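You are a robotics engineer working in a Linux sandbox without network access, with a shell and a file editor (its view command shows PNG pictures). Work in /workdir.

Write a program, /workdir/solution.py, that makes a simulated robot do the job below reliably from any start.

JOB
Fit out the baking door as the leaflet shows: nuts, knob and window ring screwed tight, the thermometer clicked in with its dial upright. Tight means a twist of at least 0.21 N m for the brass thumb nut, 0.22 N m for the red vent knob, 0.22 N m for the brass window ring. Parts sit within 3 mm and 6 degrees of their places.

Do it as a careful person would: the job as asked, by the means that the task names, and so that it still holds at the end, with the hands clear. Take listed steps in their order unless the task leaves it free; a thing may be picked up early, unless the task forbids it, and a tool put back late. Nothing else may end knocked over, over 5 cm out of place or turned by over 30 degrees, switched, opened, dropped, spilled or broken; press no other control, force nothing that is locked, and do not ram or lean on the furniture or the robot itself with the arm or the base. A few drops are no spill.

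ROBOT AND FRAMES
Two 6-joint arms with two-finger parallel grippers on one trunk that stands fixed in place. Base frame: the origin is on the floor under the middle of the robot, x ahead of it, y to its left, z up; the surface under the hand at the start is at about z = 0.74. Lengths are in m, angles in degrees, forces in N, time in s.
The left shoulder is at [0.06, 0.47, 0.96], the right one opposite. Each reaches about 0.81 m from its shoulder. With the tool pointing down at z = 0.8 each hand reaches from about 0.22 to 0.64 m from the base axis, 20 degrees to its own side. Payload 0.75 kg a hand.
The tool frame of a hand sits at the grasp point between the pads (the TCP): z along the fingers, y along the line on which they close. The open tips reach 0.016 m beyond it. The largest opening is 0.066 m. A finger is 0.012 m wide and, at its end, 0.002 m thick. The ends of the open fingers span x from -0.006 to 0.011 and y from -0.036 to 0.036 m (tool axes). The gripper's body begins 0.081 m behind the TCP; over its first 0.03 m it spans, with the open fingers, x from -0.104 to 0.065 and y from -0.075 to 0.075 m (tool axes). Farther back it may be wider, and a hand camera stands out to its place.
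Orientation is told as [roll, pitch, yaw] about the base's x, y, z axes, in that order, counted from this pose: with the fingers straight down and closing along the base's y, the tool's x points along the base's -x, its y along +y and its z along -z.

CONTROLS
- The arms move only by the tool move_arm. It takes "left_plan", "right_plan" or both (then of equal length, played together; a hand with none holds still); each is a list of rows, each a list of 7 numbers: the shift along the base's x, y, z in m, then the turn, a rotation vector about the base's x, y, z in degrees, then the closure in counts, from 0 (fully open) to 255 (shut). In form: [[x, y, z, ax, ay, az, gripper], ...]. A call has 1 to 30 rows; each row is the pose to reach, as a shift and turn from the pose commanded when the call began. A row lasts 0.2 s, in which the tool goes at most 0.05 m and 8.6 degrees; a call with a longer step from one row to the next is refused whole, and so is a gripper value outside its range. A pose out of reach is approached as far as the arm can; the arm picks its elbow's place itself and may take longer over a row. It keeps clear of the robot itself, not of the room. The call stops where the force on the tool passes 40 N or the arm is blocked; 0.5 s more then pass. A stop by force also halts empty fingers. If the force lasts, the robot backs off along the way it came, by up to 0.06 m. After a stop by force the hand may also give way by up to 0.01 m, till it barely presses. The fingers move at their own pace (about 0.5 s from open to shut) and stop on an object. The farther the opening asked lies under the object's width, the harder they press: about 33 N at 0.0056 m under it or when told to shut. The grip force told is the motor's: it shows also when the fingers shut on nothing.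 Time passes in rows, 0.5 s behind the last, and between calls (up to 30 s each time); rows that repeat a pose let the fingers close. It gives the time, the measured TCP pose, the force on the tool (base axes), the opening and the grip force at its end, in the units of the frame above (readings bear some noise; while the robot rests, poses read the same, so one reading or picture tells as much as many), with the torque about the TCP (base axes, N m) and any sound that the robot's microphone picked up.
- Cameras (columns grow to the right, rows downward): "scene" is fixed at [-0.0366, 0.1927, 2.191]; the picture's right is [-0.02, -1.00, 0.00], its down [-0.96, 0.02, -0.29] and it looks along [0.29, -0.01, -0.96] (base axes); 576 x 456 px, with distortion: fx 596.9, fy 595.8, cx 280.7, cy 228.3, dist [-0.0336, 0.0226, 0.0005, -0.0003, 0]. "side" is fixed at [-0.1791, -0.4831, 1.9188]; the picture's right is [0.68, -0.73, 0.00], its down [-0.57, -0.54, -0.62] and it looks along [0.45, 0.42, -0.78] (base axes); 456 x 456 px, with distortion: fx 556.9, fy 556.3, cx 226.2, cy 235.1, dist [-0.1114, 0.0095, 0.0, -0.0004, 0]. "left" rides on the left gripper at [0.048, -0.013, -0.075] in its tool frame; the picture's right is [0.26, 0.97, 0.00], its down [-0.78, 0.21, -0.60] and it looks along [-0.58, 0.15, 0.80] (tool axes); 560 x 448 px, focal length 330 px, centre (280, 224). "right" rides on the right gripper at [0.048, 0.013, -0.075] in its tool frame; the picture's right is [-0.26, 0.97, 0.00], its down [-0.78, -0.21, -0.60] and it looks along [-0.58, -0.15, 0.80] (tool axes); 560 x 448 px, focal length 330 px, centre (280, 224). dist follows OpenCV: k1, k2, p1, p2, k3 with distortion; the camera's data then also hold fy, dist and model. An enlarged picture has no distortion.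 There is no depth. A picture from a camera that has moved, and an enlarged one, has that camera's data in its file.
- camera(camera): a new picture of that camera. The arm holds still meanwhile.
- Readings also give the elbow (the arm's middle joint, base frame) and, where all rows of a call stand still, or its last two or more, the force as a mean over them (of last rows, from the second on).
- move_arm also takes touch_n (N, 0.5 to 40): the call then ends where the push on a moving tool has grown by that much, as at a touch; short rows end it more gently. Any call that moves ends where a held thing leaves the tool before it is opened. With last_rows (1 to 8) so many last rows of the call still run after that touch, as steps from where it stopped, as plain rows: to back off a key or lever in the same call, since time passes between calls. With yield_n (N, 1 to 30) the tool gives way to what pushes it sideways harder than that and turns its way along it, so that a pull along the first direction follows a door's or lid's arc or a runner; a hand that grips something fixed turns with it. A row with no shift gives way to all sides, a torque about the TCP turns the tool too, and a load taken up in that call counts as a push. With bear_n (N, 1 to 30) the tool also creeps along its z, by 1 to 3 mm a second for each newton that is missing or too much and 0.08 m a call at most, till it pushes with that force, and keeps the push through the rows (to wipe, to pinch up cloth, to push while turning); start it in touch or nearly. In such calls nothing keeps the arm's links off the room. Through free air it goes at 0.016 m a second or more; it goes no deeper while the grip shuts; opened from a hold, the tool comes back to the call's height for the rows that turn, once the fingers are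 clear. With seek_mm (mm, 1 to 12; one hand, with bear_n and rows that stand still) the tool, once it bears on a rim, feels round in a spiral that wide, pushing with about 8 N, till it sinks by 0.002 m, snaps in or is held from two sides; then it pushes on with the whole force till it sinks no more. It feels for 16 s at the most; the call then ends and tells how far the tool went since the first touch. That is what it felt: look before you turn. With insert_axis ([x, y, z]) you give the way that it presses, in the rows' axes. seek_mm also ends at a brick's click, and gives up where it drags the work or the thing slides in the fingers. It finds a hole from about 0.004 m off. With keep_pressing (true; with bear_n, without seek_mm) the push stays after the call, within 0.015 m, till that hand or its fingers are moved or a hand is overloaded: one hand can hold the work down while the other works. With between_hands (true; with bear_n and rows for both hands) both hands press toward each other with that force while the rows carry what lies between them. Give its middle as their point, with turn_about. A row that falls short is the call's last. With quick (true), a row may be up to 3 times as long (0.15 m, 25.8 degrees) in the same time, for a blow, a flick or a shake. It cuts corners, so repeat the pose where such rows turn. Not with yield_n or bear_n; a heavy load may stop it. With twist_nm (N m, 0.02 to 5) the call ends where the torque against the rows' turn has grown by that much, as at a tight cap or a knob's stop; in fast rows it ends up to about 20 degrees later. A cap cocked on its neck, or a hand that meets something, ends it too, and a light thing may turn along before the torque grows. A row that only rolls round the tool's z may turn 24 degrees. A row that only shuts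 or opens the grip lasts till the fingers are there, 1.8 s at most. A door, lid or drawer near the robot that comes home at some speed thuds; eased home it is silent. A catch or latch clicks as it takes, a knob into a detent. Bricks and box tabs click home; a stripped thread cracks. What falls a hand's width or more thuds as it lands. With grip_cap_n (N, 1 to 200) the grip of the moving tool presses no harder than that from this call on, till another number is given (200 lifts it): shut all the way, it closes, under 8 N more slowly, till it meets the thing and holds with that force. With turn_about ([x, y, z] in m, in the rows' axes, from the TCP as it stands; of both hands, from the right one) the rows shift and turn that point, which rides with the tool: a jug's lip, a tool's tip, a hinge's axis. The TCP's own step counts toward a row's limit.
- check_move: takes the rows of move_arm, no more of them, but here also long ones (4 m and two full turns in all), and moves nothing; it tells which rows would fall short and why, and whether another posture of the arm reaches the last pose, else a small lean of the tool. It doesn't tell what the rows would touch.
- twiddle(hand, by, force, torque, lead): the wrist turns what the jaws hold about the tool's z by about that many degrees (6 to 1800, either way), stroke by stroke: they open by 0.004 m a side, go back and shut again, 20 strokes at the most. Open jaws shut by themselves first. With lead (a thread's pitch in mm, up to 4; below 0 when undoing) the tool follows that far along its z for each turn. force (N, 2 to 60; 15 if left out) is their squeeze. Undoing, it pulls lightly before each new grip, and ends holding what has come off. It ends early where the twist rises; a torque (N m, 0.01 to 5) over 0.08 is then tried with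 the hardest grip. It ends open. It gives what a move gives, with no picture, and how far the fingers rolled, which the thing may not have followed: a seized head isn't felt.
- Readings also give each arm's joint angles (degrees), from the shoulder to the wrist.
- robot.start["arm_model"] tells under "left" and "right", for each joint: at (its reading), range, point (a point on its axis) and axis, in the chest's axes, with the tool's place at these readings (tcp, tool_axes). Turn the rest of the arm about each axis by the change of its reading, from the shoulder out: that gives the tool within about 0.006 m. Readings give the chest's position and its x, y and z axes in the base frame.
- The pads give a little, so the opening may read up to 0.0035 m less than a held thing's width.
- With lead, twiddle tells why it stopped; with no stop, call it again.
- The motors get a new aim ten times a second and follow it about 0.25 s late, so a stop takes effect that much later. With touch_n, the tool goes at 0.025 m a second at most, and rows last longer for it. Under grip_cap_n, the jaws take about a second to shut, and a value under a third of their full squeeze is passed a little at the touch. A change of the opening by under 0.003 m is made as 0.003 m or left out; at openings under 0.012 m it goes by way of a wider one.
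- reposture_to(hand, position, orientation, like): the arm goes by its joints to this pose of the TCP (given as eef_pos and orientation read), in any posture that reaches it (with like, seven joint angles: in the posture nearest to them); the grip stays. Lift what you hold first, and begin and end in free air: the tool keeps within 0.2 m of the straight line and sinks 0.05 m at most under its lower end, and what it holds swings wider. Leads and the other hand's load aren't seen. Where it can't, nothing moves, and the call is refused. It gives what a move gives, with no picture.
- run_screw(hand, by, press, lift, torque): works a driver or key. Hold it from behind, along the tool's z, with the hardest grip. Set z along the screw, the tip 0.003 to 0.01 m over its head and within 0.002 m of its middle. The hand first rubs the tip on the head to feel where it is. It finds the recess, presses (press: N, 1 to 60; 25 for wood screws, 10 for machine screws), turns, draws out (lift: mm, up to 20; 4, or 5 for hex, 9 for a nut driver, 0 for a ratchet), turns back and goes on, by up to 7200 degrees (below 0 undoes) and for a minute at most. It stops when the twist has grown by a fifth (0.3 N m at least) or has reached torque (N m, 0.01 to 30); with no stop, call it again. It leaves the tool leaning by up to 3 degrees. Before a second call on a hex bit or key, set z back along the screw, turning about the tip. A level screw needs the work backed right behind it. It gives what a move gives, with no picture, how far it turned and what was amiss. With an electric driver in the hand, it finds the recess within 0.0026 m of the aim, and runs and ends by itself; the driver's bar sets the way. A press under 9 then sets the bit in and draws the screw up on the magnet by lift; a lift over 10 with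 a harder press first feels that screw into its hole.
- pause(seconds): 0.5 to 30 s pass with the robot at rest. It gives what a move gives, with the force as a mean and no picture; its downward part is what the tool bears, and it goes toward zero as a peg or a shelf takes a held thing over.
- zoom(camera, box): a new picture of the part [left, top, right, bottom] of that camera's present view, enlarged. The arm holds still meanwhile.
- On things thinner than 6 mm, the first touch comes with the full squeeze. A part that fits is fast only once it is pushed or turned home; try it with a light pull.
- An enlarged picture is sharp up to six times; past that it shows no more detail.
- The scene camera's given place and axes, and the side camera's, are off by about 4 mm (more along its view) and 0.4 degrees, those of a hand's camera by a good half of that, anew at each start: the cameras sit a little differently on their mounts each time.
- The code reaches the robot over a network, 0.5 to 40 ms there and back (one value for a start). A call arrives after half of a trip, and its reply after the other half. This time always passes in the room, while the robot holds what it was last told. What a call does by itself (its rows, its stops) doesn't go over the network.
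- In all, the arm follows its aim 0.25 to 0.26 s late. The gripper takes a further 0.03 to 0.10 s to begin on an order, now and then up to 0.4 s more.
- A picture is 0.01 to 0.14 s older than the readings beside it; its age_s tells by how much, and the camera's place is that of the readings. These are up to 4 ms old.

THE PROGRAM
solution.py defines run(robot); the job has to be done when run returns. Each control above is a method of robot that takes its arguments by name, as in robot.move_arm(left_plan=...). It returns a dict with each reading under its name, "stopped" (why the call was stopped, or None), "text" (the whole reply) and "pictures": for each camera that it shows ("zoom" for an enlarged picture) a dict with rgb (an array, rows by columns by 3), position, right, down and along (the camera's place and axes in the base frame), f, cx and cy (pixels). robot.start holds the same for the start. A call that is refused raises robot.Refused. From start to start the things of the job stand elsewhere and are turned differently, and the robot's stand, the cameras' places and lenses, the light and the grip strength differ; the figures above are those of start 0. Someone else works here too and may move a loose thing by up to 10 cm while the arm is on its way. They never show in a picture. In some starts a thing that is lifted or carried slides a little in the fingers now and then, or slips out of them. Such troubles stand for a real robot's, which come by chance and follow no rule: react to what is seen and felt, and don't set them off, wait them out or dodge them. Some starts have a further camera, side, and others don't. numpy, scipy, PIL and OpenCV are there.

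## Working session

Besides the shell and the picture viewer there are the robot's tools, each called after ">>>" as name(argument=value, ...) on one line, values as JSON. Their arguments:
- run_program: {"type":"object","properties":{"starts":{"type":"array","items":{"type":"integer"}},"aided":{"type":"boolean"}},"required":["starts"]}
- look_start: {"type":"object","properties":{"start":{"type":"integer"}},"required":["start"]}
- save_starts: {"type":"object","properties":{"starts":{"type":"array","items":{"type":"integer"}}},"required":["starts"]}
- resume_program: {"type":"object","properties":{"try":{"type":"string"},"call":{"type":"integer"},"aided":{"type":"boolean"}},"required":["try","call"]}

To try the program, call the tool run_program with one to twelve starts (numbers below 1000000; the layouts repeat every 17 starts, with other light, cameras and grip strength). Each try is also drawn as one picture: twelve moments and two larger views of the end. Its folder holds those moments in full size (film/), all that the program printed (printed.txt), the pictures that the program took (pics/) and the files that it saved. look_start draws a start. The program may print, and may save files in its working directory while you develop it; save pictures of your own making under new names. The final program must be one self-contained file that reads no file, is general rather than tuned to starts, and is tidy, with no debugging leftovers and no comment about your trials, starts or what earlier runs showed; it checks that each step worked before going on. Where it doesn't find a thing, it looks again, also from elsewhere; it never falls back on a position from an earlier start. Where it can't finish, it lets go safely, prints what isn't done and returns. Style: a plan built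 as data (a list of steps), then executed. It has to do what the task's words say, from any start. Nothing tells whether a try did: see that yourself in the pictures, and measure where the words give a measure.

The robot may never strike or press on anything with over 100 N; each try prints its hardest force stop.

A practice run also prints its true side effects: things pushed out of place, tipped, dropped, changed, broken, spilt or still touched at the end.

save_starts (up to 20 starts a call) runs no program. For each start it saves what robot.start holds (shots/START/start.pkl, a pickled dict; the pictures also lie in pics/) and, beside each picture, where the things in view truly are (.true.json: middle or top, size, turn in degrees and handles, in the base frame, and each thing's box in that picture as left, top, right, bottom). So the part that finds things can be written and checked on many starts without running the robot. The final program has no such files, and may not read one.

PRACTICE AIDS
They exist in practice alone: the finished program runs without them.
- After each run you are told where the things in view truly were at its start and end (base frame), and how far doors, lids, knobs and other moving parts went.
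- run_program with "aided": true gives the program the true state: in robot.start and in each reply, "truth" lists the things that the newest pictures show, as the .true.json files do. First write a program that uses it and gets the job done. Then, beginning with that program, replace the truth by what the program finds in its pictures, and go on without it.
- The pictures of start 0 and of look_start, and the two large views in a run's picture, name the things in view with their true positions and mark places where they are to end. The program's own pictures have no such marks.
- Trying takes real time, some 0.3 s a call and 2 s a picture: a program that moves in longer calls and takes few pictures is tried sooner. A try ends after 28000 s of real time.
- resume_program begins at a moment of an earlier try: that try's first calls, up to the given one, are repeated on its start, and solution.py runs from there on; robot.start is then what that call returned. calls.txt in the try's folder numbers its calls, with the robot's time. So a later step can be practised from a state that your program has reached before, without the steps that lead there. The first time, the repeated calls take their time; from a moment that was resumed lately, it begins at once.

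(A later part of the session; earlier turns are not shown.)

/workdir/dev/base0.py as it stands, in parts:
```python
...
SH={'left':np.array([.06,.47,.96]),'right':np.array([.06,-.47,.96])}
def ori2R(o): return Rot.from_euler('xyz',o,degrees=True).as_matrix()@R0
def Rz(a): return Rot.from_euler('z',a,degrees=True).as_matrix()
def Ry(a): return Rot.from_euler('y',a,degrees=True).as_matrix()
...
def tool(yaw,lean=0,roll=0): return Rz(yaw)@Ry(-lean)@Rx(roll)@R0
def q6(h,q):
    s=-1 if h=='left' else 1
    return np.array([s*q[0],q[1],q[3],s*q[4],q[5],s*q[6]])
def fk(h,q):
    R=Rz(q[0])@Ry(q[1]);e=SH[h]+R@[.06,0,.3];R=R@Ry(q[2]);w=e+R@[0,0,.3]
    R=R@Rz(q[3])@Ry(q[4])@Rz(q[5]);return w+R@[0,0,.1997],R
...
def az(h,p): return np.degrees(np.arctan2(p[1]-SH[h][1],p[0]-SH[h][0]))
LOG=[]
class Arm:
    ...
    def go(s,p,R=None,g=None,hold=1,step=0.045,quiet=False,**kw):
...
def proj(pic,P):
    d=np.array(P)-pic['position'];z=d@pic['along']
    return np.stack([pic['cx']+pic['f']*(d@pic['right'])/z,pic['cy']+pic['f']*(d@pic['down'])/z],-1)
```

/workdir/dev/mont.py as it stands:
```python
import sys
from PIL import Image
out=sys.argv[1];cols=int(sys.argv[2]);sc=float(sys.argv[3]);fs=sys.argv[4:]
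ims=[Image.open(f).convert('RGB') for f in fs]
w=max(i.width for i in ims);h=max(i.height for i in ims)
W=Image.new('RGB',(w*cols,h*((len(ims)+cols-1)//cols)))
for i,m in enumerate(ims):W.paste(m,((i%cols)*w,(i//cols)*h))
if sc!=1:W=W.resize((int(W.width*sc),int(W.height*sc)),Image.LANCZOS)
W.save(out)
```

```bash
cd /workdir; cat > dev/a3.py <<'E'
import sys;sys.path.insert(0,'dev')
from base0 import *
from scipy.optimize import least_squares
res=pickle.load(open('dev/pnp.pkl','rb'))
def ik(h,p,R,q0):
    def f(q):
        a,b=fk(h,q);return np.r_[a-p,.2*Rot.from_matrix(b@R.T).as_rotvec()]
    return least_squares(f,q0).x
def grav(q):
    a=np.radians
    s2=np.sin(a(q[1]+11.3));s3=np.sin(a(q[1]+q[2]))
    R=Ry(q[1]+q[2]);R4=R@Rz(q[3]);R5=R4@Ry(q[4]);R6=R5@Rz(q[5])
    c=R6@[-.01,0,.08];tw=np.cross(c,[0,0,-1])/.08
    t5=tw@R4[:,1];t4=tw@R[:,2];t6=tw@R6[:,2]
    t3=s3*.3*1.5+tw[1]*.08;t2=s2*.3*2.5+t3
    return np.array([t2,t3,t4,t5,t6])
for run,V in res.items():
  for h in('left','right'):
    W=[v for v in V if v['e']['h']==h and v['n']>=8 and v['rms']<.3]
    if len(W)<8:continue
    for v in W:
        r=v['e']['r'];p=np.array(r[h+'_eef_pos']);R=ori2R(r[h+'_orientation']);q=q6(h,r[h+'_joint angles'])
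        v['q']=q;pc=v['e']['pic'];v['g']=grav(q)
        a,b=fk(h,q);v['dfk']=(a-p)*1e3
        v['t']=R.T@(pc['position']-p);v['Rc']=R.T@np.c_[pc['right'],pc['down'],pc['along']]
        v['dq']=q-ik(h,*v['e']['cmd'],q)
    t=np.mean([v['t'] for v in W],0);Rc=Rot.from_matrix([v['Rc'] for v in W]).mean().as_matrix()
    print(run,h,len(W),'fk',np.abs([v['dfk'] for v in W]).max(0).round(1),'t',t,np.std([v['t'] for v in W],0))
    for mode in(0,1,2):
        def f(x):
            o=[]
            for v in W:
                q=v['q']+x[:6]
                if mode>=1:q[1:]+=x[12:17]*v['g']
                if mode>=2:q+=x[17:23]*v['dq']
                p,R=fk(h,q)
                o+=[(p+R@(t+x[6:9]*1e-3)-v['C'])*1e3/.5,Rot.from_matrix(R@Rot.from_rotvec(x[9:12],degrees=True).as_matrix()@Rc@v['R'].T).as_rotvec(degrees=True)/.15]
            return np.r_[np.concatenate(o),x[:6]/3,x[6:9]/2.5,x[9:12]/.25,x[12:]/2]
        s=least_squares(f,np.zeros(23));e=s.fun[:6*len(W)].reshape(-1,6)*[.5,.5,.5,.15,.15,.15]
        print('  ',mode,'rms',np.sqrt((e**2).mean(0)).round(2),s.x[:6].round(2),s.x[6:12].round(2),s.x[12:17].round(2) if mode else '',s.x[17:].round(2) if mode>1 else '')
E
python3 dev/a3.py
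```

```text
runs/004_start0 right 12 fk [0.6 0.7 0.8] t [ 0.0474  0.0127 -0.0756] [0.0002 0.0002 0.0001]
   0 rms [0.97 1.08 1.91 0.11 0.12 0.11] [ 0.13  0.34  0.19 -1.43  0.93  6.81] [-4.28 -3.26  4.07  0.2  -0.23  0.06]  
   1 rms [1.03 0.95 1.57 0.14 0.12 0.12] [ 0.14  1.04  0.41 -1.45  0.81  6.84] [-4.44 -3.32  2.78  0.18 -0.3   0.07] [-0.62 -0.55 -0.18  0.03 -0.22] 
   2 rms [0.95 1.09 1.2  0.17 0.13 0.14] [ 0.17  0.88  0.45 -1.44  0.72  6.88] [-4.46 -3.35  3.43  0.3  -0.26  0.07] [-0.55 -0.66 -0.1   0.22 -0.25] [0.16 0.08 0.2  0.15 0.15 0.16]
runs/004_start12 left 13 fk [0.6 0.6 0.6] t [ 0.0479 -0.0125 -0.0745] [0.0001 0.0001 0.0002]
   0 rms [0.73 0.96 0.81 0.09 0.1  0.11] [-0.49  0.24  0.16  0.8  -1.05 -2.74] [ 1.11 -0.9  -3.54 -0.3  -0.   -0.01]  
   1 rms [0.65 0.81 0.69 0.14 0.1  0.1 ] [-0.49  0.08 -1.48  0.8  -0.86 -2.75] [ 0.92 -0.7  -2.64 -0.36 -0.11 -0.02] [ 0.14  3.59  0.24  0.8  -0.1 ] 
   2 rms [0.66 0.7  0.69 0.14 0.11 0.09] [-0.44  0.17 -1.31  0.72 -0.99 -2.74] [ 0.81 -0.94 -3.92 -0.21 -0.16 -0.01] [ 0.1   3.63  0.04  0.68 -0.03] [-0.13 -0.01  0.02 -0.18 -0.07 -0.05]
runs/004_start12 right 14 fk [0.7 0.5 0.7] t [ 0.0476  0.0127 -0.0755] [0.0001 0.0002 0.0001]
   0 rms [0.82 0.86 0.76 0.09 0.09 0.1 ] [-0.29 -0.3   0.14  1.67 -0.46 -2.32] [ 4.99 -1.5  -2.34 -0.05 -0.45  0.01]  
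   1 rms [0.76 0.81 0.63 0.11 0.08 0.09] [-0.29 -0.45 -1.23  1.7  -0.36 -2.32] [ 4.63 -1.59 -2.26 -0.02 -0.54  0.01] [ 0.11  3.25  0.57 -0.45  0.04] 
   2 rms [0.75 0.72 0.66 0.11 0.1  0.08] [-0.33 -0.44 -1.17  1.62 -0.39 -2.41] [ 4.97 -1.57 -2.25 -0.03 -0.47  0.01] [ 0.11  3.02  0.47 -0.45  0.1 ] [-0.22  0.    0.01  0.11  0.01 -0.23]
runs/004_start2 left 9 fk [0.5 0.6 0.7] t [ 0.0478 -0.0121 -0.0745] [0.0002 0.0002 0.0001]
   0 rms [1.07 1.56 2.35 0.24 0.19 0.31] [ 0.42 -1.26  1.3  -3.99 -3.26 -1.68] [ 7.55 -4.75 -4.92 -0.21 -0.32  0.01]  
   1 rms [1.15 1.25 1.31 0.29 0.15 0.13] [ 0.42 -2.7   0.68 -4.05 -2.63 -1.7 ] [ 6.9  -4.18 -0.76 -0.29 -0.51  0.01] [1.41 0.87 1.66 1.16 0.34] 
   2 rms [1.1  1.18 1.03 0.27 0.19 0.13] [ 0.44 -2.65  0.97 -4.14 -3.04 -1.58] [ 6.57 -5.17 -0.73 -0.45 -0.47  0.02] [1.37 0.76 1.66 0.91 0.27] [0.32 0.17 0.26 0.09 0.24 0.14]
runs/004_start2 right 8 fk [0.5 0.8 0.6] t [ 0.0476  0.0127 -0.0757] [0.0003 0.0001 0.0001]
   0 rms [0.91 0.54 1.02 0.06 0.1  0.06] [ 1.28  0.4  -0.11 -3.71 -0.41 -3.82] [ 0.6   1.45 -0.86 -0.11  0.15 -0.04]  
   1 rms [0.92 0.43 0.72 0.08 0.12 0.06] [ 1.26  1.05 -0.04 -3.72 -0.64 -3.82] [ 0.58  1.45 -2.85 -0.11  0.1  -0.04] [-0.57  0.14 -0.2  -0.19 -0.09] 
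   2 rms [0.84 0.47 0.63 0.1  0.1  0.06] [ 1.25  1.11  0.   -3.66 -0.52 -3.85] [ 0.85  1.12 -2.92 -0.15 -0.01 -0.03] [-0.56 -0.1  -0.24 -0.2  -0.05] [-0.19 -0.11 -0.11 -0.16 -0.06 -0.17]
runs/004_start7 left 12 fk [0.7 0.6 0.4] t [ 0.0475 -0.0127 -0.0745] [0.0002 0.0002 0.0002]
   0 rms [1.01 0.86 1.77 0.12 0.11 0.05] [-0.13  1.09 -1.39  2.26  2.86 -2.76] [-4.17  1.06 -1.15 -0.04 -0.05 -0.02]  
   1 rms [1.02 0.69 1.02 0.12 0.21 0.08] [-0.09  2.39 -1.15  2.31  2.24 -2.7 ] [-3.67  0.65 -5.04 -0.05  0.12 -0.02] [-1.31  0.25 -1.76 -0.83 -0.15] 
   2 rms [0.99 0.73 0.97 0.12 0.21 0.07] [-0.07  2.37 -1.24  2.32  2.26 -2.67] [-3.84  0.31 -5.14  0.05  0.08 -0.01] [-1.28  0.69 -1.7  -0.85 -0.15] [-0.01 -0.    0.06 -0.06 -0.02 -0.06]
runs/004_start7 right 12 fk [0.5 0.8 0.6] t [ 0.0475  0.0127 -0.0754] [0.0001 0.0002 0.0001]
   0 rms [1.01 1.26 1.03 0.09 0.13 0.11] [ 0.21 -0.08 -0.36 -1.55  1.8  -1.69] [-1.66 -2.02  3.86 -0.17  0.33  0.  ]  
   1 rms [0.94 1.25 0.71 0.13 0.18 0.06] [ 0.18  0.26  0.91 -1.57  1.6  -1.73] [-1.55 -1.73  3.12 -0.21  0.45 -0.  ] [-0.4  -2.78 -0.57 -0.1  -0.06] 
   2 rms [0.82 1.12 0.58 0.15 0.17 0.09] [ 0.22  0.29  0.86 -1.56  1.8  -1.71] [-0.72 -2.16  3.96 -0.25  0.45  0.  ] [-0.36 -3.16 -0.72  0.1   0.01] [-0.14 -0.15 -0.23 -0.1  -0.1  -0.13]
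```

```bash
cd /workdir; python3 - <<'E'
s=open('dev/a3.py').read()
i=s.index("    for mode in(0,1,2):")
s=s[:i]+'''    for mode in('','b','bg','bgr','bgl','bgrld'):
        def f(x):
            o=[]
            for v in W:
                q=v['q']+x[:6]
                if 'g' in mode:q[1:]+=x[12:17]*v['g']
                if 'd' in mode:q+=x[17:23]*v['dq']
                p,R=fk(h,q);p=p-v['dfk']*1e-3
                if 'l' in mode:
                    A=Rz(q[0])@Ry(q[1]);p=p+A@[0,0,x[28]*1e-3]+A@Ry(q[2])@[0,0,x[29]*1e-3]
                if 'r' in mode:
                    B=Rot.from_rotvec([x[26],x[27],0],degrees=True).as_matrix();p=SH[h]+B@(p-SH[h]);R=B@R
                if 'b' in mode:p=p+x[23:26]*1e-3
                o+=[(p+R@(t+x[6:9]*1e-3)-v['C'])*1e3/.4,Rot.from_matrix(R@Rot.from_rotvec(x[9:12],degrees=True).as_matrix()@Rc@v['R'].T).as_rotvec(degrees=True)/.1]
            return np.r_[np.concatenate(o),x[:6]/3,x[6:9]/3,x[9:12]/.25,x[12:23]/1,x[23:26]/5,x[26:28]/.5,x[28:]/3]
        s=least_squares(f,np.zeros(30));e=s.fun[:6*len(W)].reshape(-1,6)*[.4,.4,.4,.1,.1,.1]
        print('  %6s'%mode,np.sqrt((e**2).mean(0)).round(2),s.x[:6].round(1),s.x[6:12].round(1),s.x[23:].round(1),s.x[12:17].round(1),s.x[17:23].round(1) if 'd' in mode else '')
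'''
open('dev/a3.py','w').write(s)
E
python3 dev/a3.py
```

```text
runs/004_start0 right 12 fk [0.6 0.7 0.8] t [ 0.0474  0.0127 -0.0756] [0.0002 0.0002 0.0001]
         [0.86 0.98 1.9  0.11 0.11 0.11] [ 0.1  0.5  0.1 -1.4  1.   6.8] [-4.1 -3.2  3.9  0.2 -0.3  0.1] [0. 0. 0. 0. 0. 0. 0.] [0. 0. 0. 0. 0.] 
       b [0.53 0.39 1.65 0.14 0.09 0.11] [ 0.5  0.3  0.5 -1.4  0.9  7.1] [-0.7 -0.8  3.8  0.3 -0.4  0.1] [6.9 1.7 1.4 0.  0.  0.  0. ] [-0. -0. -0. -0.  0.] 
      bg [0.59 0.41 1.61 0.12 0.1  0.11] [ 0.5  0.5  0.3 -1.4  0.9  7.1] [-1.2 -0.7  3.7  0.3 -0.4  0.1] [6.5 1.  1.4 0.  0.  0.  0. ] [-0.2  0.1 -0.1  0.1 -0.1] 
     bgr [0.4  0.42 0.5  0.09 0.06 0.09] [ 0.4  0.4  0.3 -1.   0.8  7.1] [-1.6 -0.8  3.9 -0.2 -0.3  0.1] [ 6.7  0.4  1.4 -0.3 -0.7  0.   0. ] [-0.   0.2 -0.   0.1 -0. ] 
     bgl [0.54 0.35 1.62 0.11 0.11 0.11] [ 0.5  0.7  0.4 -1.4  0.9  7.2] [-0.8 -0.7  3.4  0.3 -0.3  0.1] [ 6.9  1.5 -0.   0.   0.   0.7 -1. ] [-0.3 -0.3 -0.2 -0.1 -0.1] 
   bgrld [0.4  0.27 0.47 0.08 0.06 0.08] [ 0.4  0.5  0.2 -1.   0.9  7.2] [-1.  -0.7  5.3 -0.  -0.1  0.1] [ 6.7 -0.8  1.  -0.3 -0.7  1.4  0.1] [-0.1  0.  -0.2 -0.1 -0. ] [-0.   0.   0.   0.1  0.1  0.1]
runs/004_start12 left 13 fk [0.6 0.6 0.6] t [ 0.0479 -0.0125 -0.0745] [0.0001 0.0001 0.0002]
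         [0.69 0.94 0.62 0.08 0.1  0.11] [-0.5  0.3  0.   0.8 -1.  -2.8] [ 1.3 -0.9 -3.2 -0.3  0.  -0. ] [0. 0. 0. 0. 0. 0. 0.] [0. 0. 0. 0. 0.] 
       b [0.48 0.5  0.55 0.08 0.1  0.09] [-0.1  0.3 -0.4  0.8 -0.7 -2.4] [ 0.6  1.6 -0.3 -0.3  0.1 -0. ] [-4.6 -1.4  1.1  0.   0.   0.   0. ] [ 0. -0. -0.  0. -0.] 
      bg [0.46 0.47 0.5  0.09 0.08 0.09] [-0.1  0.2 -0.9  0.8 -0.6 -2.4] [ 0.6  1.5  0.2 -0.3 -0.  -0. ] [-4.3 -1.5  1.4  0.   0.   0.   0. ] [ 0.1  1.3  0.3  0.4 -0.1] 
     bgr [0.46 0.46 0.49 0.09 0.08 0.09] [-0.2  0.2 -0.9  0.8 -0.6 -2.4] [ 0.7  1.5 -0.7 -0.3 -0.1 -0. ] [-4.2 -1.4  0.5  0.2  0.1  0.   0. ] [-0.   1.1  0.   0.3 -0.1] 
     bgl [0.46 0.46 0.5  0.09 0.08 0.09] [-0.1  0.3 -0.9  0.8 -0.6 -2.4] [ 0.6  1.6  0.1 -0.3 -0.  -0. ] [-4.3 -1.6  1.   0.  -0.   0.2 -0.4] [ 0.   1.2  0.3  0.4 -0.1] 
   bgrld [0.45 0.47 0.45 0.08 0.09 0.09] [-0.2  0.3 -0.9  0.7 -0.5 -2.4] [ 0.9  1.6 -1.1 -0.3 -0.1 -0. ] [-3.9 -1.  -0.2  0.3  0.1  0.3 -0.5] [-0.1  0.9 -0.3  0.3 -0.1] [-0.  -0.  -0.1 -0.  -0.   0. ]
runs/004_start12 right 14 fk [0.7 0.5 0.7] t [ 0.0476  0.0127 -0.0755] [0.0001 0.0002 0.0001]
         [0.76 0.75 0.69 0.08 0.09 0.1 ] [-0.3 -0.2  0.1  1.7 -0.5 -2.3] [ 5.1 -1.7 -2.6 -0.1 -0.5  0. ] [0. 0. 0. 0. 0. 0. 0.] [0. 0. 0. 0. 0.] 
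       b [0.51 0.4  0.55 0.07 0.09 0.09] [-0.4  0.1 -0.6  1.6 -0.2 -2.4] [ 3.6 -2.5 -3.7 -0.1 -0.4  0. ] [-3.5 -1.6 -2.   0.   0.   0.   0. ] [ 0. -0. -0. -0.  0.] 
      bg [0.49 0.35 0.51 0.06 0.08 0.09] [-0.5  0.5 -1.   1.7 -0.3 -2.5] [ 3.3 -2.7 -3.8 -0.1 -0.4  0. ] [-4.3 -1.8 -1.   0.   0.   0.   0. ] [-0.3  0.9  0.1 -0.4 -0.1] 
     bgr [0.47 0.36 0.43 0.07 0.08 0.09] [-0.5  0.8 -0.7  1.8 -0.4 -2.5] [ 3.2 -2.6 -2.9 -0.1 -0.4  0. ] [-3.9 -1.9  0.1  0.3 -0.3  0.   0. ] [-0.3  0.6  0.5 -0.4 -0.1] 
     bgl [0.49 0.33 0.51 0.06 0.08 0.09] [-0.5  0.5 -0.9  1.7 -0.3 -2.5] [ 3.5 -2.6 -4.5 -0.1 -0.4  0. ] [-3.9 -1.2 -1.1  0.  -0.  -0.6 -0.2] [-0.2  0.8  0.1 -0.3 -0.1] 
   bgrld [0.45 0.26 0.4  0.08 0.07 0.08] [-0.5  0.8 -0.5  1.8 -0.6 -2.6] [ 3.7 -2.6 -4.  -0.1 -0.4  0. ] [-2.7 -0.4  0.5  0.4 -0.5 -1.2 -0.7] [-0.1  0.5  0.7 -0.3 -0. ] [-0.2 -0.  -0.  -0.   0.  -0.2]
runs/004_start2 left 9 fk [0.5 0.6 0.7] t [ 0.0478 -0.0121 -0.0745] [0.0002 0.0002 0.0001]
         [1.12 1.51 2.41 0.23 0.16 0.3 ] [ 0.4 -1.2  1.1 -4.  -3.2 -1.7] [ 7.7 -4.8 -4.8 -0.2 -0.3  0. ] [0. 0. 0. 0. 0. 0. 0.] [0. 0. 0. 0. 0.] 
       b [0.74 0.69 0.76 0.15 0.12 0.18] [ 0.9 -0.6 -0.3 -4.1 -2.6 -1.2] [ 2.7 -1.8  0.2 -0.2 -0.  -0. ] [-10.4   5.2   0.7   0.    0.    0.    0. ] [-0. -0.  0. -0.  0.] 
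      bg [0.4  0.57 0.6  0.17 0.05 0.13] [ 0.8 -1.3 -0.2 -4.1 -2.5 -1.3] [ 3.1 -2.1  1.4 -0.2 -0.2 -0. ] [-8.8  4.3  1.1  0.   0.   0.   0. ] [0.6 0.2 0.9 1.  0.1] 
     bgr [0.41 0.57 0.56 0.17 0.05 0.12] [ 0.9 -1.3  0.1 -4.  -2.5 -1.3] [ 3.  -1.9  1.3 -0.3 -0.3 -0. ] [-9.4  3.7  1.2 -0.1  0.1  0.   0. ] [ 0.6 -0.5  1.   0.8  0.1] 
     bgl [0.34 0.56 0.61 0.15 0.06 0.13] [ 0.8 -0.7 -0.6 -4.  -2.3 -1.3] [ 3.2 -2.1  2.2 -0.1 -0.2 -0. ] [-9.1  4.6 -0.9 -0.  -0.   2.1 -1.6] [0.2 0.2 0.9 0.3 0.1] 
   bgrld [0.27 0.58 0.47 0.14 0.06 0.12] [ 0.8 -1.  -0.  -4.1 -2.5 -1.3] [ 3.  -2.2  1.7 -0.3 -0.2 -0. ] [-9.3  4.  -0.8 -0.1  0.1  1.6 -1. ] [ 0.3 -0.6  0.8  0.2  0.1] [ 0.1  0.1  0.1 -0.1  0.1  0. ]
runs/004_start2 right 8 fk [0.5 0.8 0.6] t [ 0.0476  0.0127 -0.0757] [0.0003 0.0001 0.0001]
         [0.98 0.62 0.97 0.06 0.09 0.06] [ 1.3  0.5 -0.2 -3.7 -0.4 -3.8] [ 0.6  1.5 -1.2 -0.1  0.1 -0. ] [0. 0. 0. 0. 0. 0. 0.] [0. 0. 0. 0. 0.] 
       b [0.32 0.27 0.6  0.05 0.05 0.06] [ 1.   0.   0.7 -3.7 -0.8 -4.1] [ 1.8  1.   0.2 -0.1  0.1 -0. ] [0.1 4.9 2.4 0.  0.  0.  0. ] [-0. -0. -0.  0. -0.] 
      bg [0.31 0.27 0.6  0.04 0.04 0.05] [ 1.  -0.1  0.9 -3.7 -0.8 -4.1] [ 1.7  1.   0.6 -0.1 -0.  -0. ] [0.3 5.1 3.  0.  0.  0.  0. ] [ 0.  -0.2  0.4  0.   0. ] 
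     bgr [0.32 0.18 0.22 0.05 0.04 0.05] [ 1.  -0.3  0.7 -3.4 -0.7 -4.1] [ 1.6  1.1 -0.2 -0.2 -0.1 -0. ] [ 0.9  4.1  2.1 -0.5 -0.1  0.   0. ] [-0.  -0.   0.2  0.1  0. ] 
     bgl [0.29 0.29 0.6  0.05 0.04 0.05] [ 1.  -0.1  0.9 -3.7 -0.8 -4.1] [ 1.6  1.   1.  -0.1 -0.  -0. ] [-0.   4.7  3.1  0.  -0.   0.2  0.3] [ 0.  -0.2  0.4 -0.   0. ] 
   bgrld [0.24 0.2  0.18 0.06 0.04 0.04] [ 1.  -0.3  0.8 -3.3 -0.8 -4.1] [ 1.5  0.9  0.5 -0.2 -0.  -0. ] [ 0.3  3.4  3.6 -0.5 -0.1 -0.1  1.1] [ 0.1  0.1 -0.   0.1  0. ] [-0.  -0.  -0.  -0.1  0.   0. ]
runs/004_start7 left 12 fk [0.7 0.6 0.4] t [ 0.0475 -0.0127 -0.0745] [0.0002 0.0002 0.0002]
         [0.95 0.84 1.73 0.11 0.1  0.06] [-0.2  1.2 -1.5  2.2  2.9 -2.8] [-4.1  1.2 -1.2 -0.1 -0.1 -0. ] [0. 0. 0. 0. 0. 0. 0.] [0. 0. 0. 0. 0.] 
       b [0.31 0.39 0.76 0.09 0.1  0.05] [-0.4  0.1 -0.2  2.2  2.7 -3. ] [-1.6 -0.1 -1.4 -0.1 -0.2 -0. ] [ 6.9 -4.9 -1.2  0.   0.   0.   0. ] [-0.  0.  0.  0. -0.] 
      bg [0.3  0.39 0.75 0.09 0.1  0.04] [-0.3  0.3  0.1  2.2  2.7 -3. ] [-1.7 -0.1 -1.9 -0.1 -0.2 -0. ] [ 6.5 -4.9 -1.3  0.   0.   0.   0. ] [-0.1 -0.5 -0.  -0.2  0.1] 
     bgr [0.33 0.38 0.66 0.09 0.09 0.04] [-0.3  0.3 -0.2  2.   2.7 -2.8] [-1.7  0.1 -2.7 -0.  -0.2 -0. ] [ 6.2 -4.4 -1.8  0.4 -0.   0.   0. ] [-0.3 -0.3 -0.2 -0.3  0.1] 
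     bgl [0.3  0.41 0.73 0.09 0.09 0.04] [-0.3 -0.1  0.1  2.2  2.6 -2.9] [-2.   0.  -1.4 -0.1 -0.1 -0. ] [ 5.6 -4.4  0.4 -0.   0.  -0.9  1.9] [ 0.2 -0.2 -0.1  0.   0.1] 
   bgrld [0.3  0.4  0.65 0.09 0.08 0.04] [-0.3  0.  -0.2  2.2  2.7 -2.8] [-1.9  0.  -2.1 -0.  -0.2 -0. ] [ 5.3 -3.9 -1.   0.4  0.1 -0.1  1.1] [-0.1 -0.1 -0.3 -0.2  0. ] [ 0. -0.  0.  0. -0. -0.]
runs/004_start7 right 12 fk [0.5 0.8 0.6] t [ 0.0475  0.0127 -0.0754] [0.0001 0.0002 0.0001]
         [1.06 1.22 1.   0.08 0.13 0.1 ] [ 0.2  0.  -0.4 -1.5  1.8 -1.7] [-1.7 -2.1  3.5 -0.2  0.3 -0. ] [0. 0. 0. 0. 0. 0. 0.] [0. 0. 0. 0. 0.] 
       b [0.26 0.36 0.44 0.09 0.11 0.06] [ 0.5 -0.3  0.5 -1.5  1.3 -1.5] [ 0.6  0.8 -0.8 -0.1  0.2 -0. ] [ 6.7  2.7 -1.3  0.   0.   0.   0. ] [-0. -0.  0.  0. -0.] 
      bg [0.26 0.23 0.4  0.05 0.08 0.07] [ 0.6 -0.7  0.7 -1.5  1.4 -1.3] [ 0.8  1.2 -1.2 -0.   0.1 -0. ] [ 8.2  2.8 -2.2  0.   0.   0.   0. ] [ 0.4 -0.3  0.3  0.1  0. ] 
     bgr [0.27 0.23 0.38 0.04 0.07 0.07] [ 0.6 -0.8  0.6 -1.6  1.5 -1.3] [ 1.   1.2 -2.4  0.   0.1 -0. ] [ 8.   2.7 -3.7 -0.2  0.2  0.   0. ] [ 0.3 -0.3 -0.1 -0.2  0. ] 
     bgl [0.27 0.21 0.37 0.05 0.08 0.07] [ 0.6 -0.9  0.8 -1.5  1.3 -1.3] [ 0.5  1.3  1.6 -0.   0.1 -0. ] [ 7.3  1.5  0.5 -0.   0.   0.9  1.9] [ 0.5 -0.   0.4  0.1  0. ] 
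   bgrld [0.25 0.18 0.35 0.04 0.06 0.07] [ 0.7 -1.   0.6 -1.5  1.5 -1.3] [ 0.8  1.1  0.5  0.   0.1 -0. ] [ 7.2  1.2 -1.2 -0.2  0.2  1.   1.7] [ 0.4 -0.1 -0.1 -0.1  0. ] [ 0.1 -0.  -0.1  0.  -0.  -0. ]
```

```bash
cd /workdir
cat dev/base0.py > solution.py; cat >> solution.py <<'E'
import builtins
OUT=open('out.txt','w')
def print(*a,**k): builtins.print(*a,**k,file=OUT,flush=True)
def run(robot):
    L=Arm(robot,'left');R=Arm(robot,'right')
    T={}
    for t in robot.start['truth']:T.setdefault(t['name'],[]).append(t)
    D=np.array(T['baking door'][0]['centre'])
    bx=T['wooden handle bar'][0]['centre'][0]
    park={'left':[0.3,0.62,1.02],'right':[0.3,-0.62,1.02]}
    if abs(bx-.484)<.002:   # layout 5: hysteresis
        H=[]
        for p0 in ([.38,.165,.90],[.40,.03,.90]):
            p0=np.array(p0);Rr=tool(az('left',p0))
            L.go(p0+[0,0,.05],Rr);L.go(p0,Rr)
            a=np.radians(az('left',p0))
            for ax in ([0,0,-1],[np.cos(a),np.sin(a),0],[-np.sin(a),np.cos(a),0]):
                for k in [1,2,3,4,5,6,5,4,3,2,1,0,-1,-2,-3,-4,-3,-2,-1,0]:
                    r=L.go(p0+np.array(ax)*k*.002,hold=0);H.append((L.p.copy(),L.R.copy(),{k:v for k,v in r.items() if k!='truth'}))
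            for k in range(3):
                r=robot.pause(seconds=2);H.append((L.p.copy(),L.R.copy(),{k:v for k,v in r.items() if k!='truth'}));print(r['left_eef_pos'])
        pickle.dump(H,open('hyst.pkl','wb'))
    elif abs(bx-.293)<.002: # layout 1: fingers, gripper
        for A in (L,R):
            s=1 if A.h=='left' else -1
            A.go([.5,.33*s,.95],tool(0)) 
            for g in (0,64,128,170,210,255,0):
                A.go(A.p,g=g,hold=3);A.pic('fing')
        # look at left gripper with right camera
        R.go([.3,-.25,1.1],tool(50,45))
        for y in (0,-90,45):
            L.go([.42,.1,1.02],tool(y));R.pic('grip')
        L.go([.42,.1,1.02],tool(-45),g=128);R.pic('grip')
        for c in('side','scene'):
            pic=robot.start['pictures'][c];u=proj(pic,[.42,.1,1.1]);w=pic['f']*.17
            L.pic('grip',cam=c,box=[u[0]-w,u[1]-w,u[0]+w,u[1]+w])
    else:
        R.go(park['right'],tool(0));L.go(park['left'],tool(0))
        for A,names in ((L,['long ceramic spacer','brass thumb nut','oven thermometer','wooden handle bar']),(R,['steel vent disc','short brass collar','round sight glass','stepped ceramic bush','red vent knob','brass window ring'])):
            for n in names:
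                c=np.array(T[n][0]['centre']);y=az(A.h,c)
                for lean in (0,30):
                    Rr=tool(y,lean);al=Rr@[-.58,0,.8];p=c-al*(.075 if lean==0 else .14)
                    A.go([A.p[0],A.p[1],max(A.p[2],.86)])
                    if A.go(p+[0,0,.03],Rr) is None:continue
                    A.go(p,Rr)
                    pic=A.pic(n);u=proj(pic,c);w=120 if ('disc' in n or 'therm' in n or 'bar' in n) else 80
                    A.pic(n+'z',box=[u[0]-w,u[1]-w*.8,u[0]+w,u[1]+w*.8])
            A.go([A.p[0],A.p[1],.95]);A.go(park[A.h],tool(0))
    pickle.dump(LOG,open('log.pkl','wb'))
E
```

```text
(no output)
```

>>> run_program(starts=[5,1,2], aided=true)

```text
start 5: the program ran to its end; ended at 107 s after 130 calls; force stops 0; side effects: none; picture: runs/005_start5/film.png
truly, at the start (base frame, m): long ceramic spacer middle [0.578, 0.36, 0.758], turned -153.0 degrees; long ceramic spacer middle [0.379, 0.36, 0.758], turned 69.0 degrees; wooden handle bar middle [0.484, 0.448, 0.751], turned 84.0 degrees; steel vent disc middle [0.277, -0.38, 0.749], turned 85.0 degrees; short brass collar middle [0.534, -0.159, 0.748], turned 113.0 degrees; round sight glass middle [0.585, -0.191, 0.746], turned 171.0 degrees; stepped ceramic bush middle [0.344, -0.249, 0.754], turned -3.0 degrees; brass thumb nut middle [0.25, 0.497, 0.748], turned -144.0 degrees; brass thumb nut middle [0.561, 0.471, 0.748], turned 7.0 degrees; red vent knob middle [0.272, -0.204, 0.75], turned -17.0 degrees; brass window ring middle [0.595, -0.329, 0.752], turned 63.0 degrees; oven thermometer middle [0.395, 0.623, 0.767], turned 89.0 degrees; baking door middle [0.395, 0.09, 0.791], turned -90.0 degrees
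truly, at the end (base frame, m): long ceramic spacer middle [0.578, 0.36, 0.758], turned -153.0 degrees; long ceramic spacer middle [0.379, 0.36, 0.758], turned 69.0 degrees; wooden handle bar middle [0.484, 0.448, 0.751], turned 84.0 degrees; steel vent disc middle [0.277, -0.38, 0.749], turned 85.0 degrees; short brass collar middle [0.534, -0.159, 0.748], turned 113.0 degrees; round sight glass middle [0.585, -0.191, 0.746], turned 171.0 degrees; stepped ceramic bush middle [0.344, -0.249, 0.754], turned -3.0 degrees; brass thumb nut middle [0.25, 0.497, 0.748], turned -144.0 degrees; brass thumb nut middle [0.561, 0.471, 0.748], turned 7.0 degrees; red vent knob middle [0.272, -0.204, 0.75], turned -17.0 degrees; brass window ring middle [0.595, -0.329, 0.752], turned 63.0 degrees; oven thermometer middle [0.395, 0.623, 0.767], turned 89.0 degrees; baking door middle [0.395, 0.09, 0.791], turned -90.0 degrees; leaflet middle [0.773, 0.033, 0.873], turned -91.0 degrees

start 1: the program ran to its end; ended at 41 s after 41 calls; force stops 0; side effects: none; picture: runs/005_start1/film.png
truly, at the start (base frame, m): long ceramic spacer middle [0.606, 0.132, 0.758], turned 67.0 degrees; long ceramic spacer middle [0.261, 0.433, 0.758], turned -8.0 degrees; wooden handle bar middle [0.293, 0.626, 0.751], turned 88.0 degrees; steel vent disc middle [0.333, -0.091, 0.749], turned 98.0 degrees; short brass collar middle [0.238, -0.078, 0.748], turned -43.0 degrees; round sight glass middle [0.602, -0.035, 0.746], turned -69.0 degrees; stepped ceramic bush middle [0.503, -0.067, 0.754], turned 64.0 degrees; brass thumb nut middle [0.344, 0.45, 0.748], turned -171.0 degrees; brass thumb nut middle [0.395, 0.522, 0.748], turned 132.0 degrees; red vent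 knob middle [0.337, -0.295, 0.75], turned -106.0 degrees; brass window ring middle [0.426, -0.19, 0.752], turned 7.0 degrees; oven thermometer middle [0.41, 0.666, 0.767], turned 82.0 degrees; baking door middle [0.395, 0.19, 0.791], turned -90.0 degrees
truly, at the end (base frame, m): long ceramic spacer middle [0.606, 0.132, 0.758], turned 67.0 degrees; long ceramic spacer middle [0.261, 0.433, 0.758], turned -8.0 degrees; wooden handle bar middle [0.293, 0.626, 0.751], turned 88.0 degrees; steel vent disc middle [0.333, -0.091, 0.749], turned 98.0 degrees; short brass collar middle [0.238, -0.078, 0.748], turned -43.0 degrees; round sight glass middle [0.602, -0.035, 0.746], turned -69.0 degrees; stepped ceramic bush middle [0.503, -0.067, 0.754], turned 64.0 degrees; brass thumb nut middle [0.344, 0.45, 0.748], turned -171.0 degrees; brass thumb nut middle [0.395, 0.522, 0.748], turned 132.0 degrees; red vent knob middle [0.337, -0.295, 0.75], turned -106.0 degrees; brass window ring middle [0.426, -0.19, 0.752], turned 7.0 degrees; oven thermometer middle [0.41, 0.666, 0.767], turned 82.0 degrees; baking door middle [0.395, 0.19, 0.791], turned -90.0 degrees; leaflet middle [0.767, 0.21, 0.873], turned -88.0 degrees

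start 2: the program ran to its end; ended at 88 s after 102 calls; force stops 0; side effects: none; picture: runs/005_start2/film.png
truly, at the start (base frame, m): long ceramic spacer middle [0.238, 0.305, 0.758], turned -58.0 degrees; long ceramic spacer middle [0.272, 0.477, 0.758], turned 20.0 degrees; wooden handle bar middle [0.532, 0.283, 0.751], turned 13.0 degrees; steel vent disc middle [0.326, -0.281, 0.749], turned 71.0 degrees; short brass collar middle [0.474, -0.384, 0.748], turned 152.0 degrees; round sight glass middle [0.579, -0.417, 0.746], turned 169.0 degrees; stepped ceramic bush middle [0.367, -0.414, 0.754], turned 152.0 degrees; brass thumb nut middle [0.419, 0.485, 0.748], turned 54.0 degrees; brass thumb nut middle [0.374, 0.294, 0.748], turned 63.0 degrees; red vent knob middle [0.616, -0.114, 0.75], turned 154.0 degrees; brass window ring middle [0.455, -0.218, 0.752], turned 83.0 degrees; oven thermometer middle [0.453, 0.382, 0.767], turned -139.0 degrees; baking door middle [0.395, 0.04, 0.791], turned -90.0 degrees
truly, at the end (base frame, m): long ceramic spacer middle [0.238, 0.305, 0.758], turned -58.0 degrees; long ceramic spacer middle [0.272, 0.477, 0.758], turned 20.0 degrees; wooden handle bar middle [0.532, 0.283, 0.751], turned 13.0 degrees; steel vent disc middle [0.326, -0.281, 0.749], turned 71.0 degrees; short brass collar middle [0.474, -0.384, 0.748], turned 152.0 degrees; round sight glass middle [0.579, -0.417, 0.746], turned 169.0 degrees; stepped ceramic bush middle [0.367, -0.414, 0.754], turned 152.0 degrees; brass thumb nut middle [0.419, 0.485, 0.748], turned 54.0 degrees; brass thumb nut middle [0.374, 0.294, 0.748], turned 63.0 degrees; red vent knob middle [0.616, -0.114, 0.75], turned 154.0 degrees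; brass window ring middle [0.455, -0.218, 0.752], turned 83.0 degrees; oven thermometer middle [0.453, 0.382, 0.767], turned -139.0 degrees
```

```bash
cd /workdir; python3 dev/mont.py pics/m.png 4 0.8 runs/005_start2/pics/*zoom.png; ls runs/005_start2/pics/*zoom.png | wc -l
```

```text
19
```

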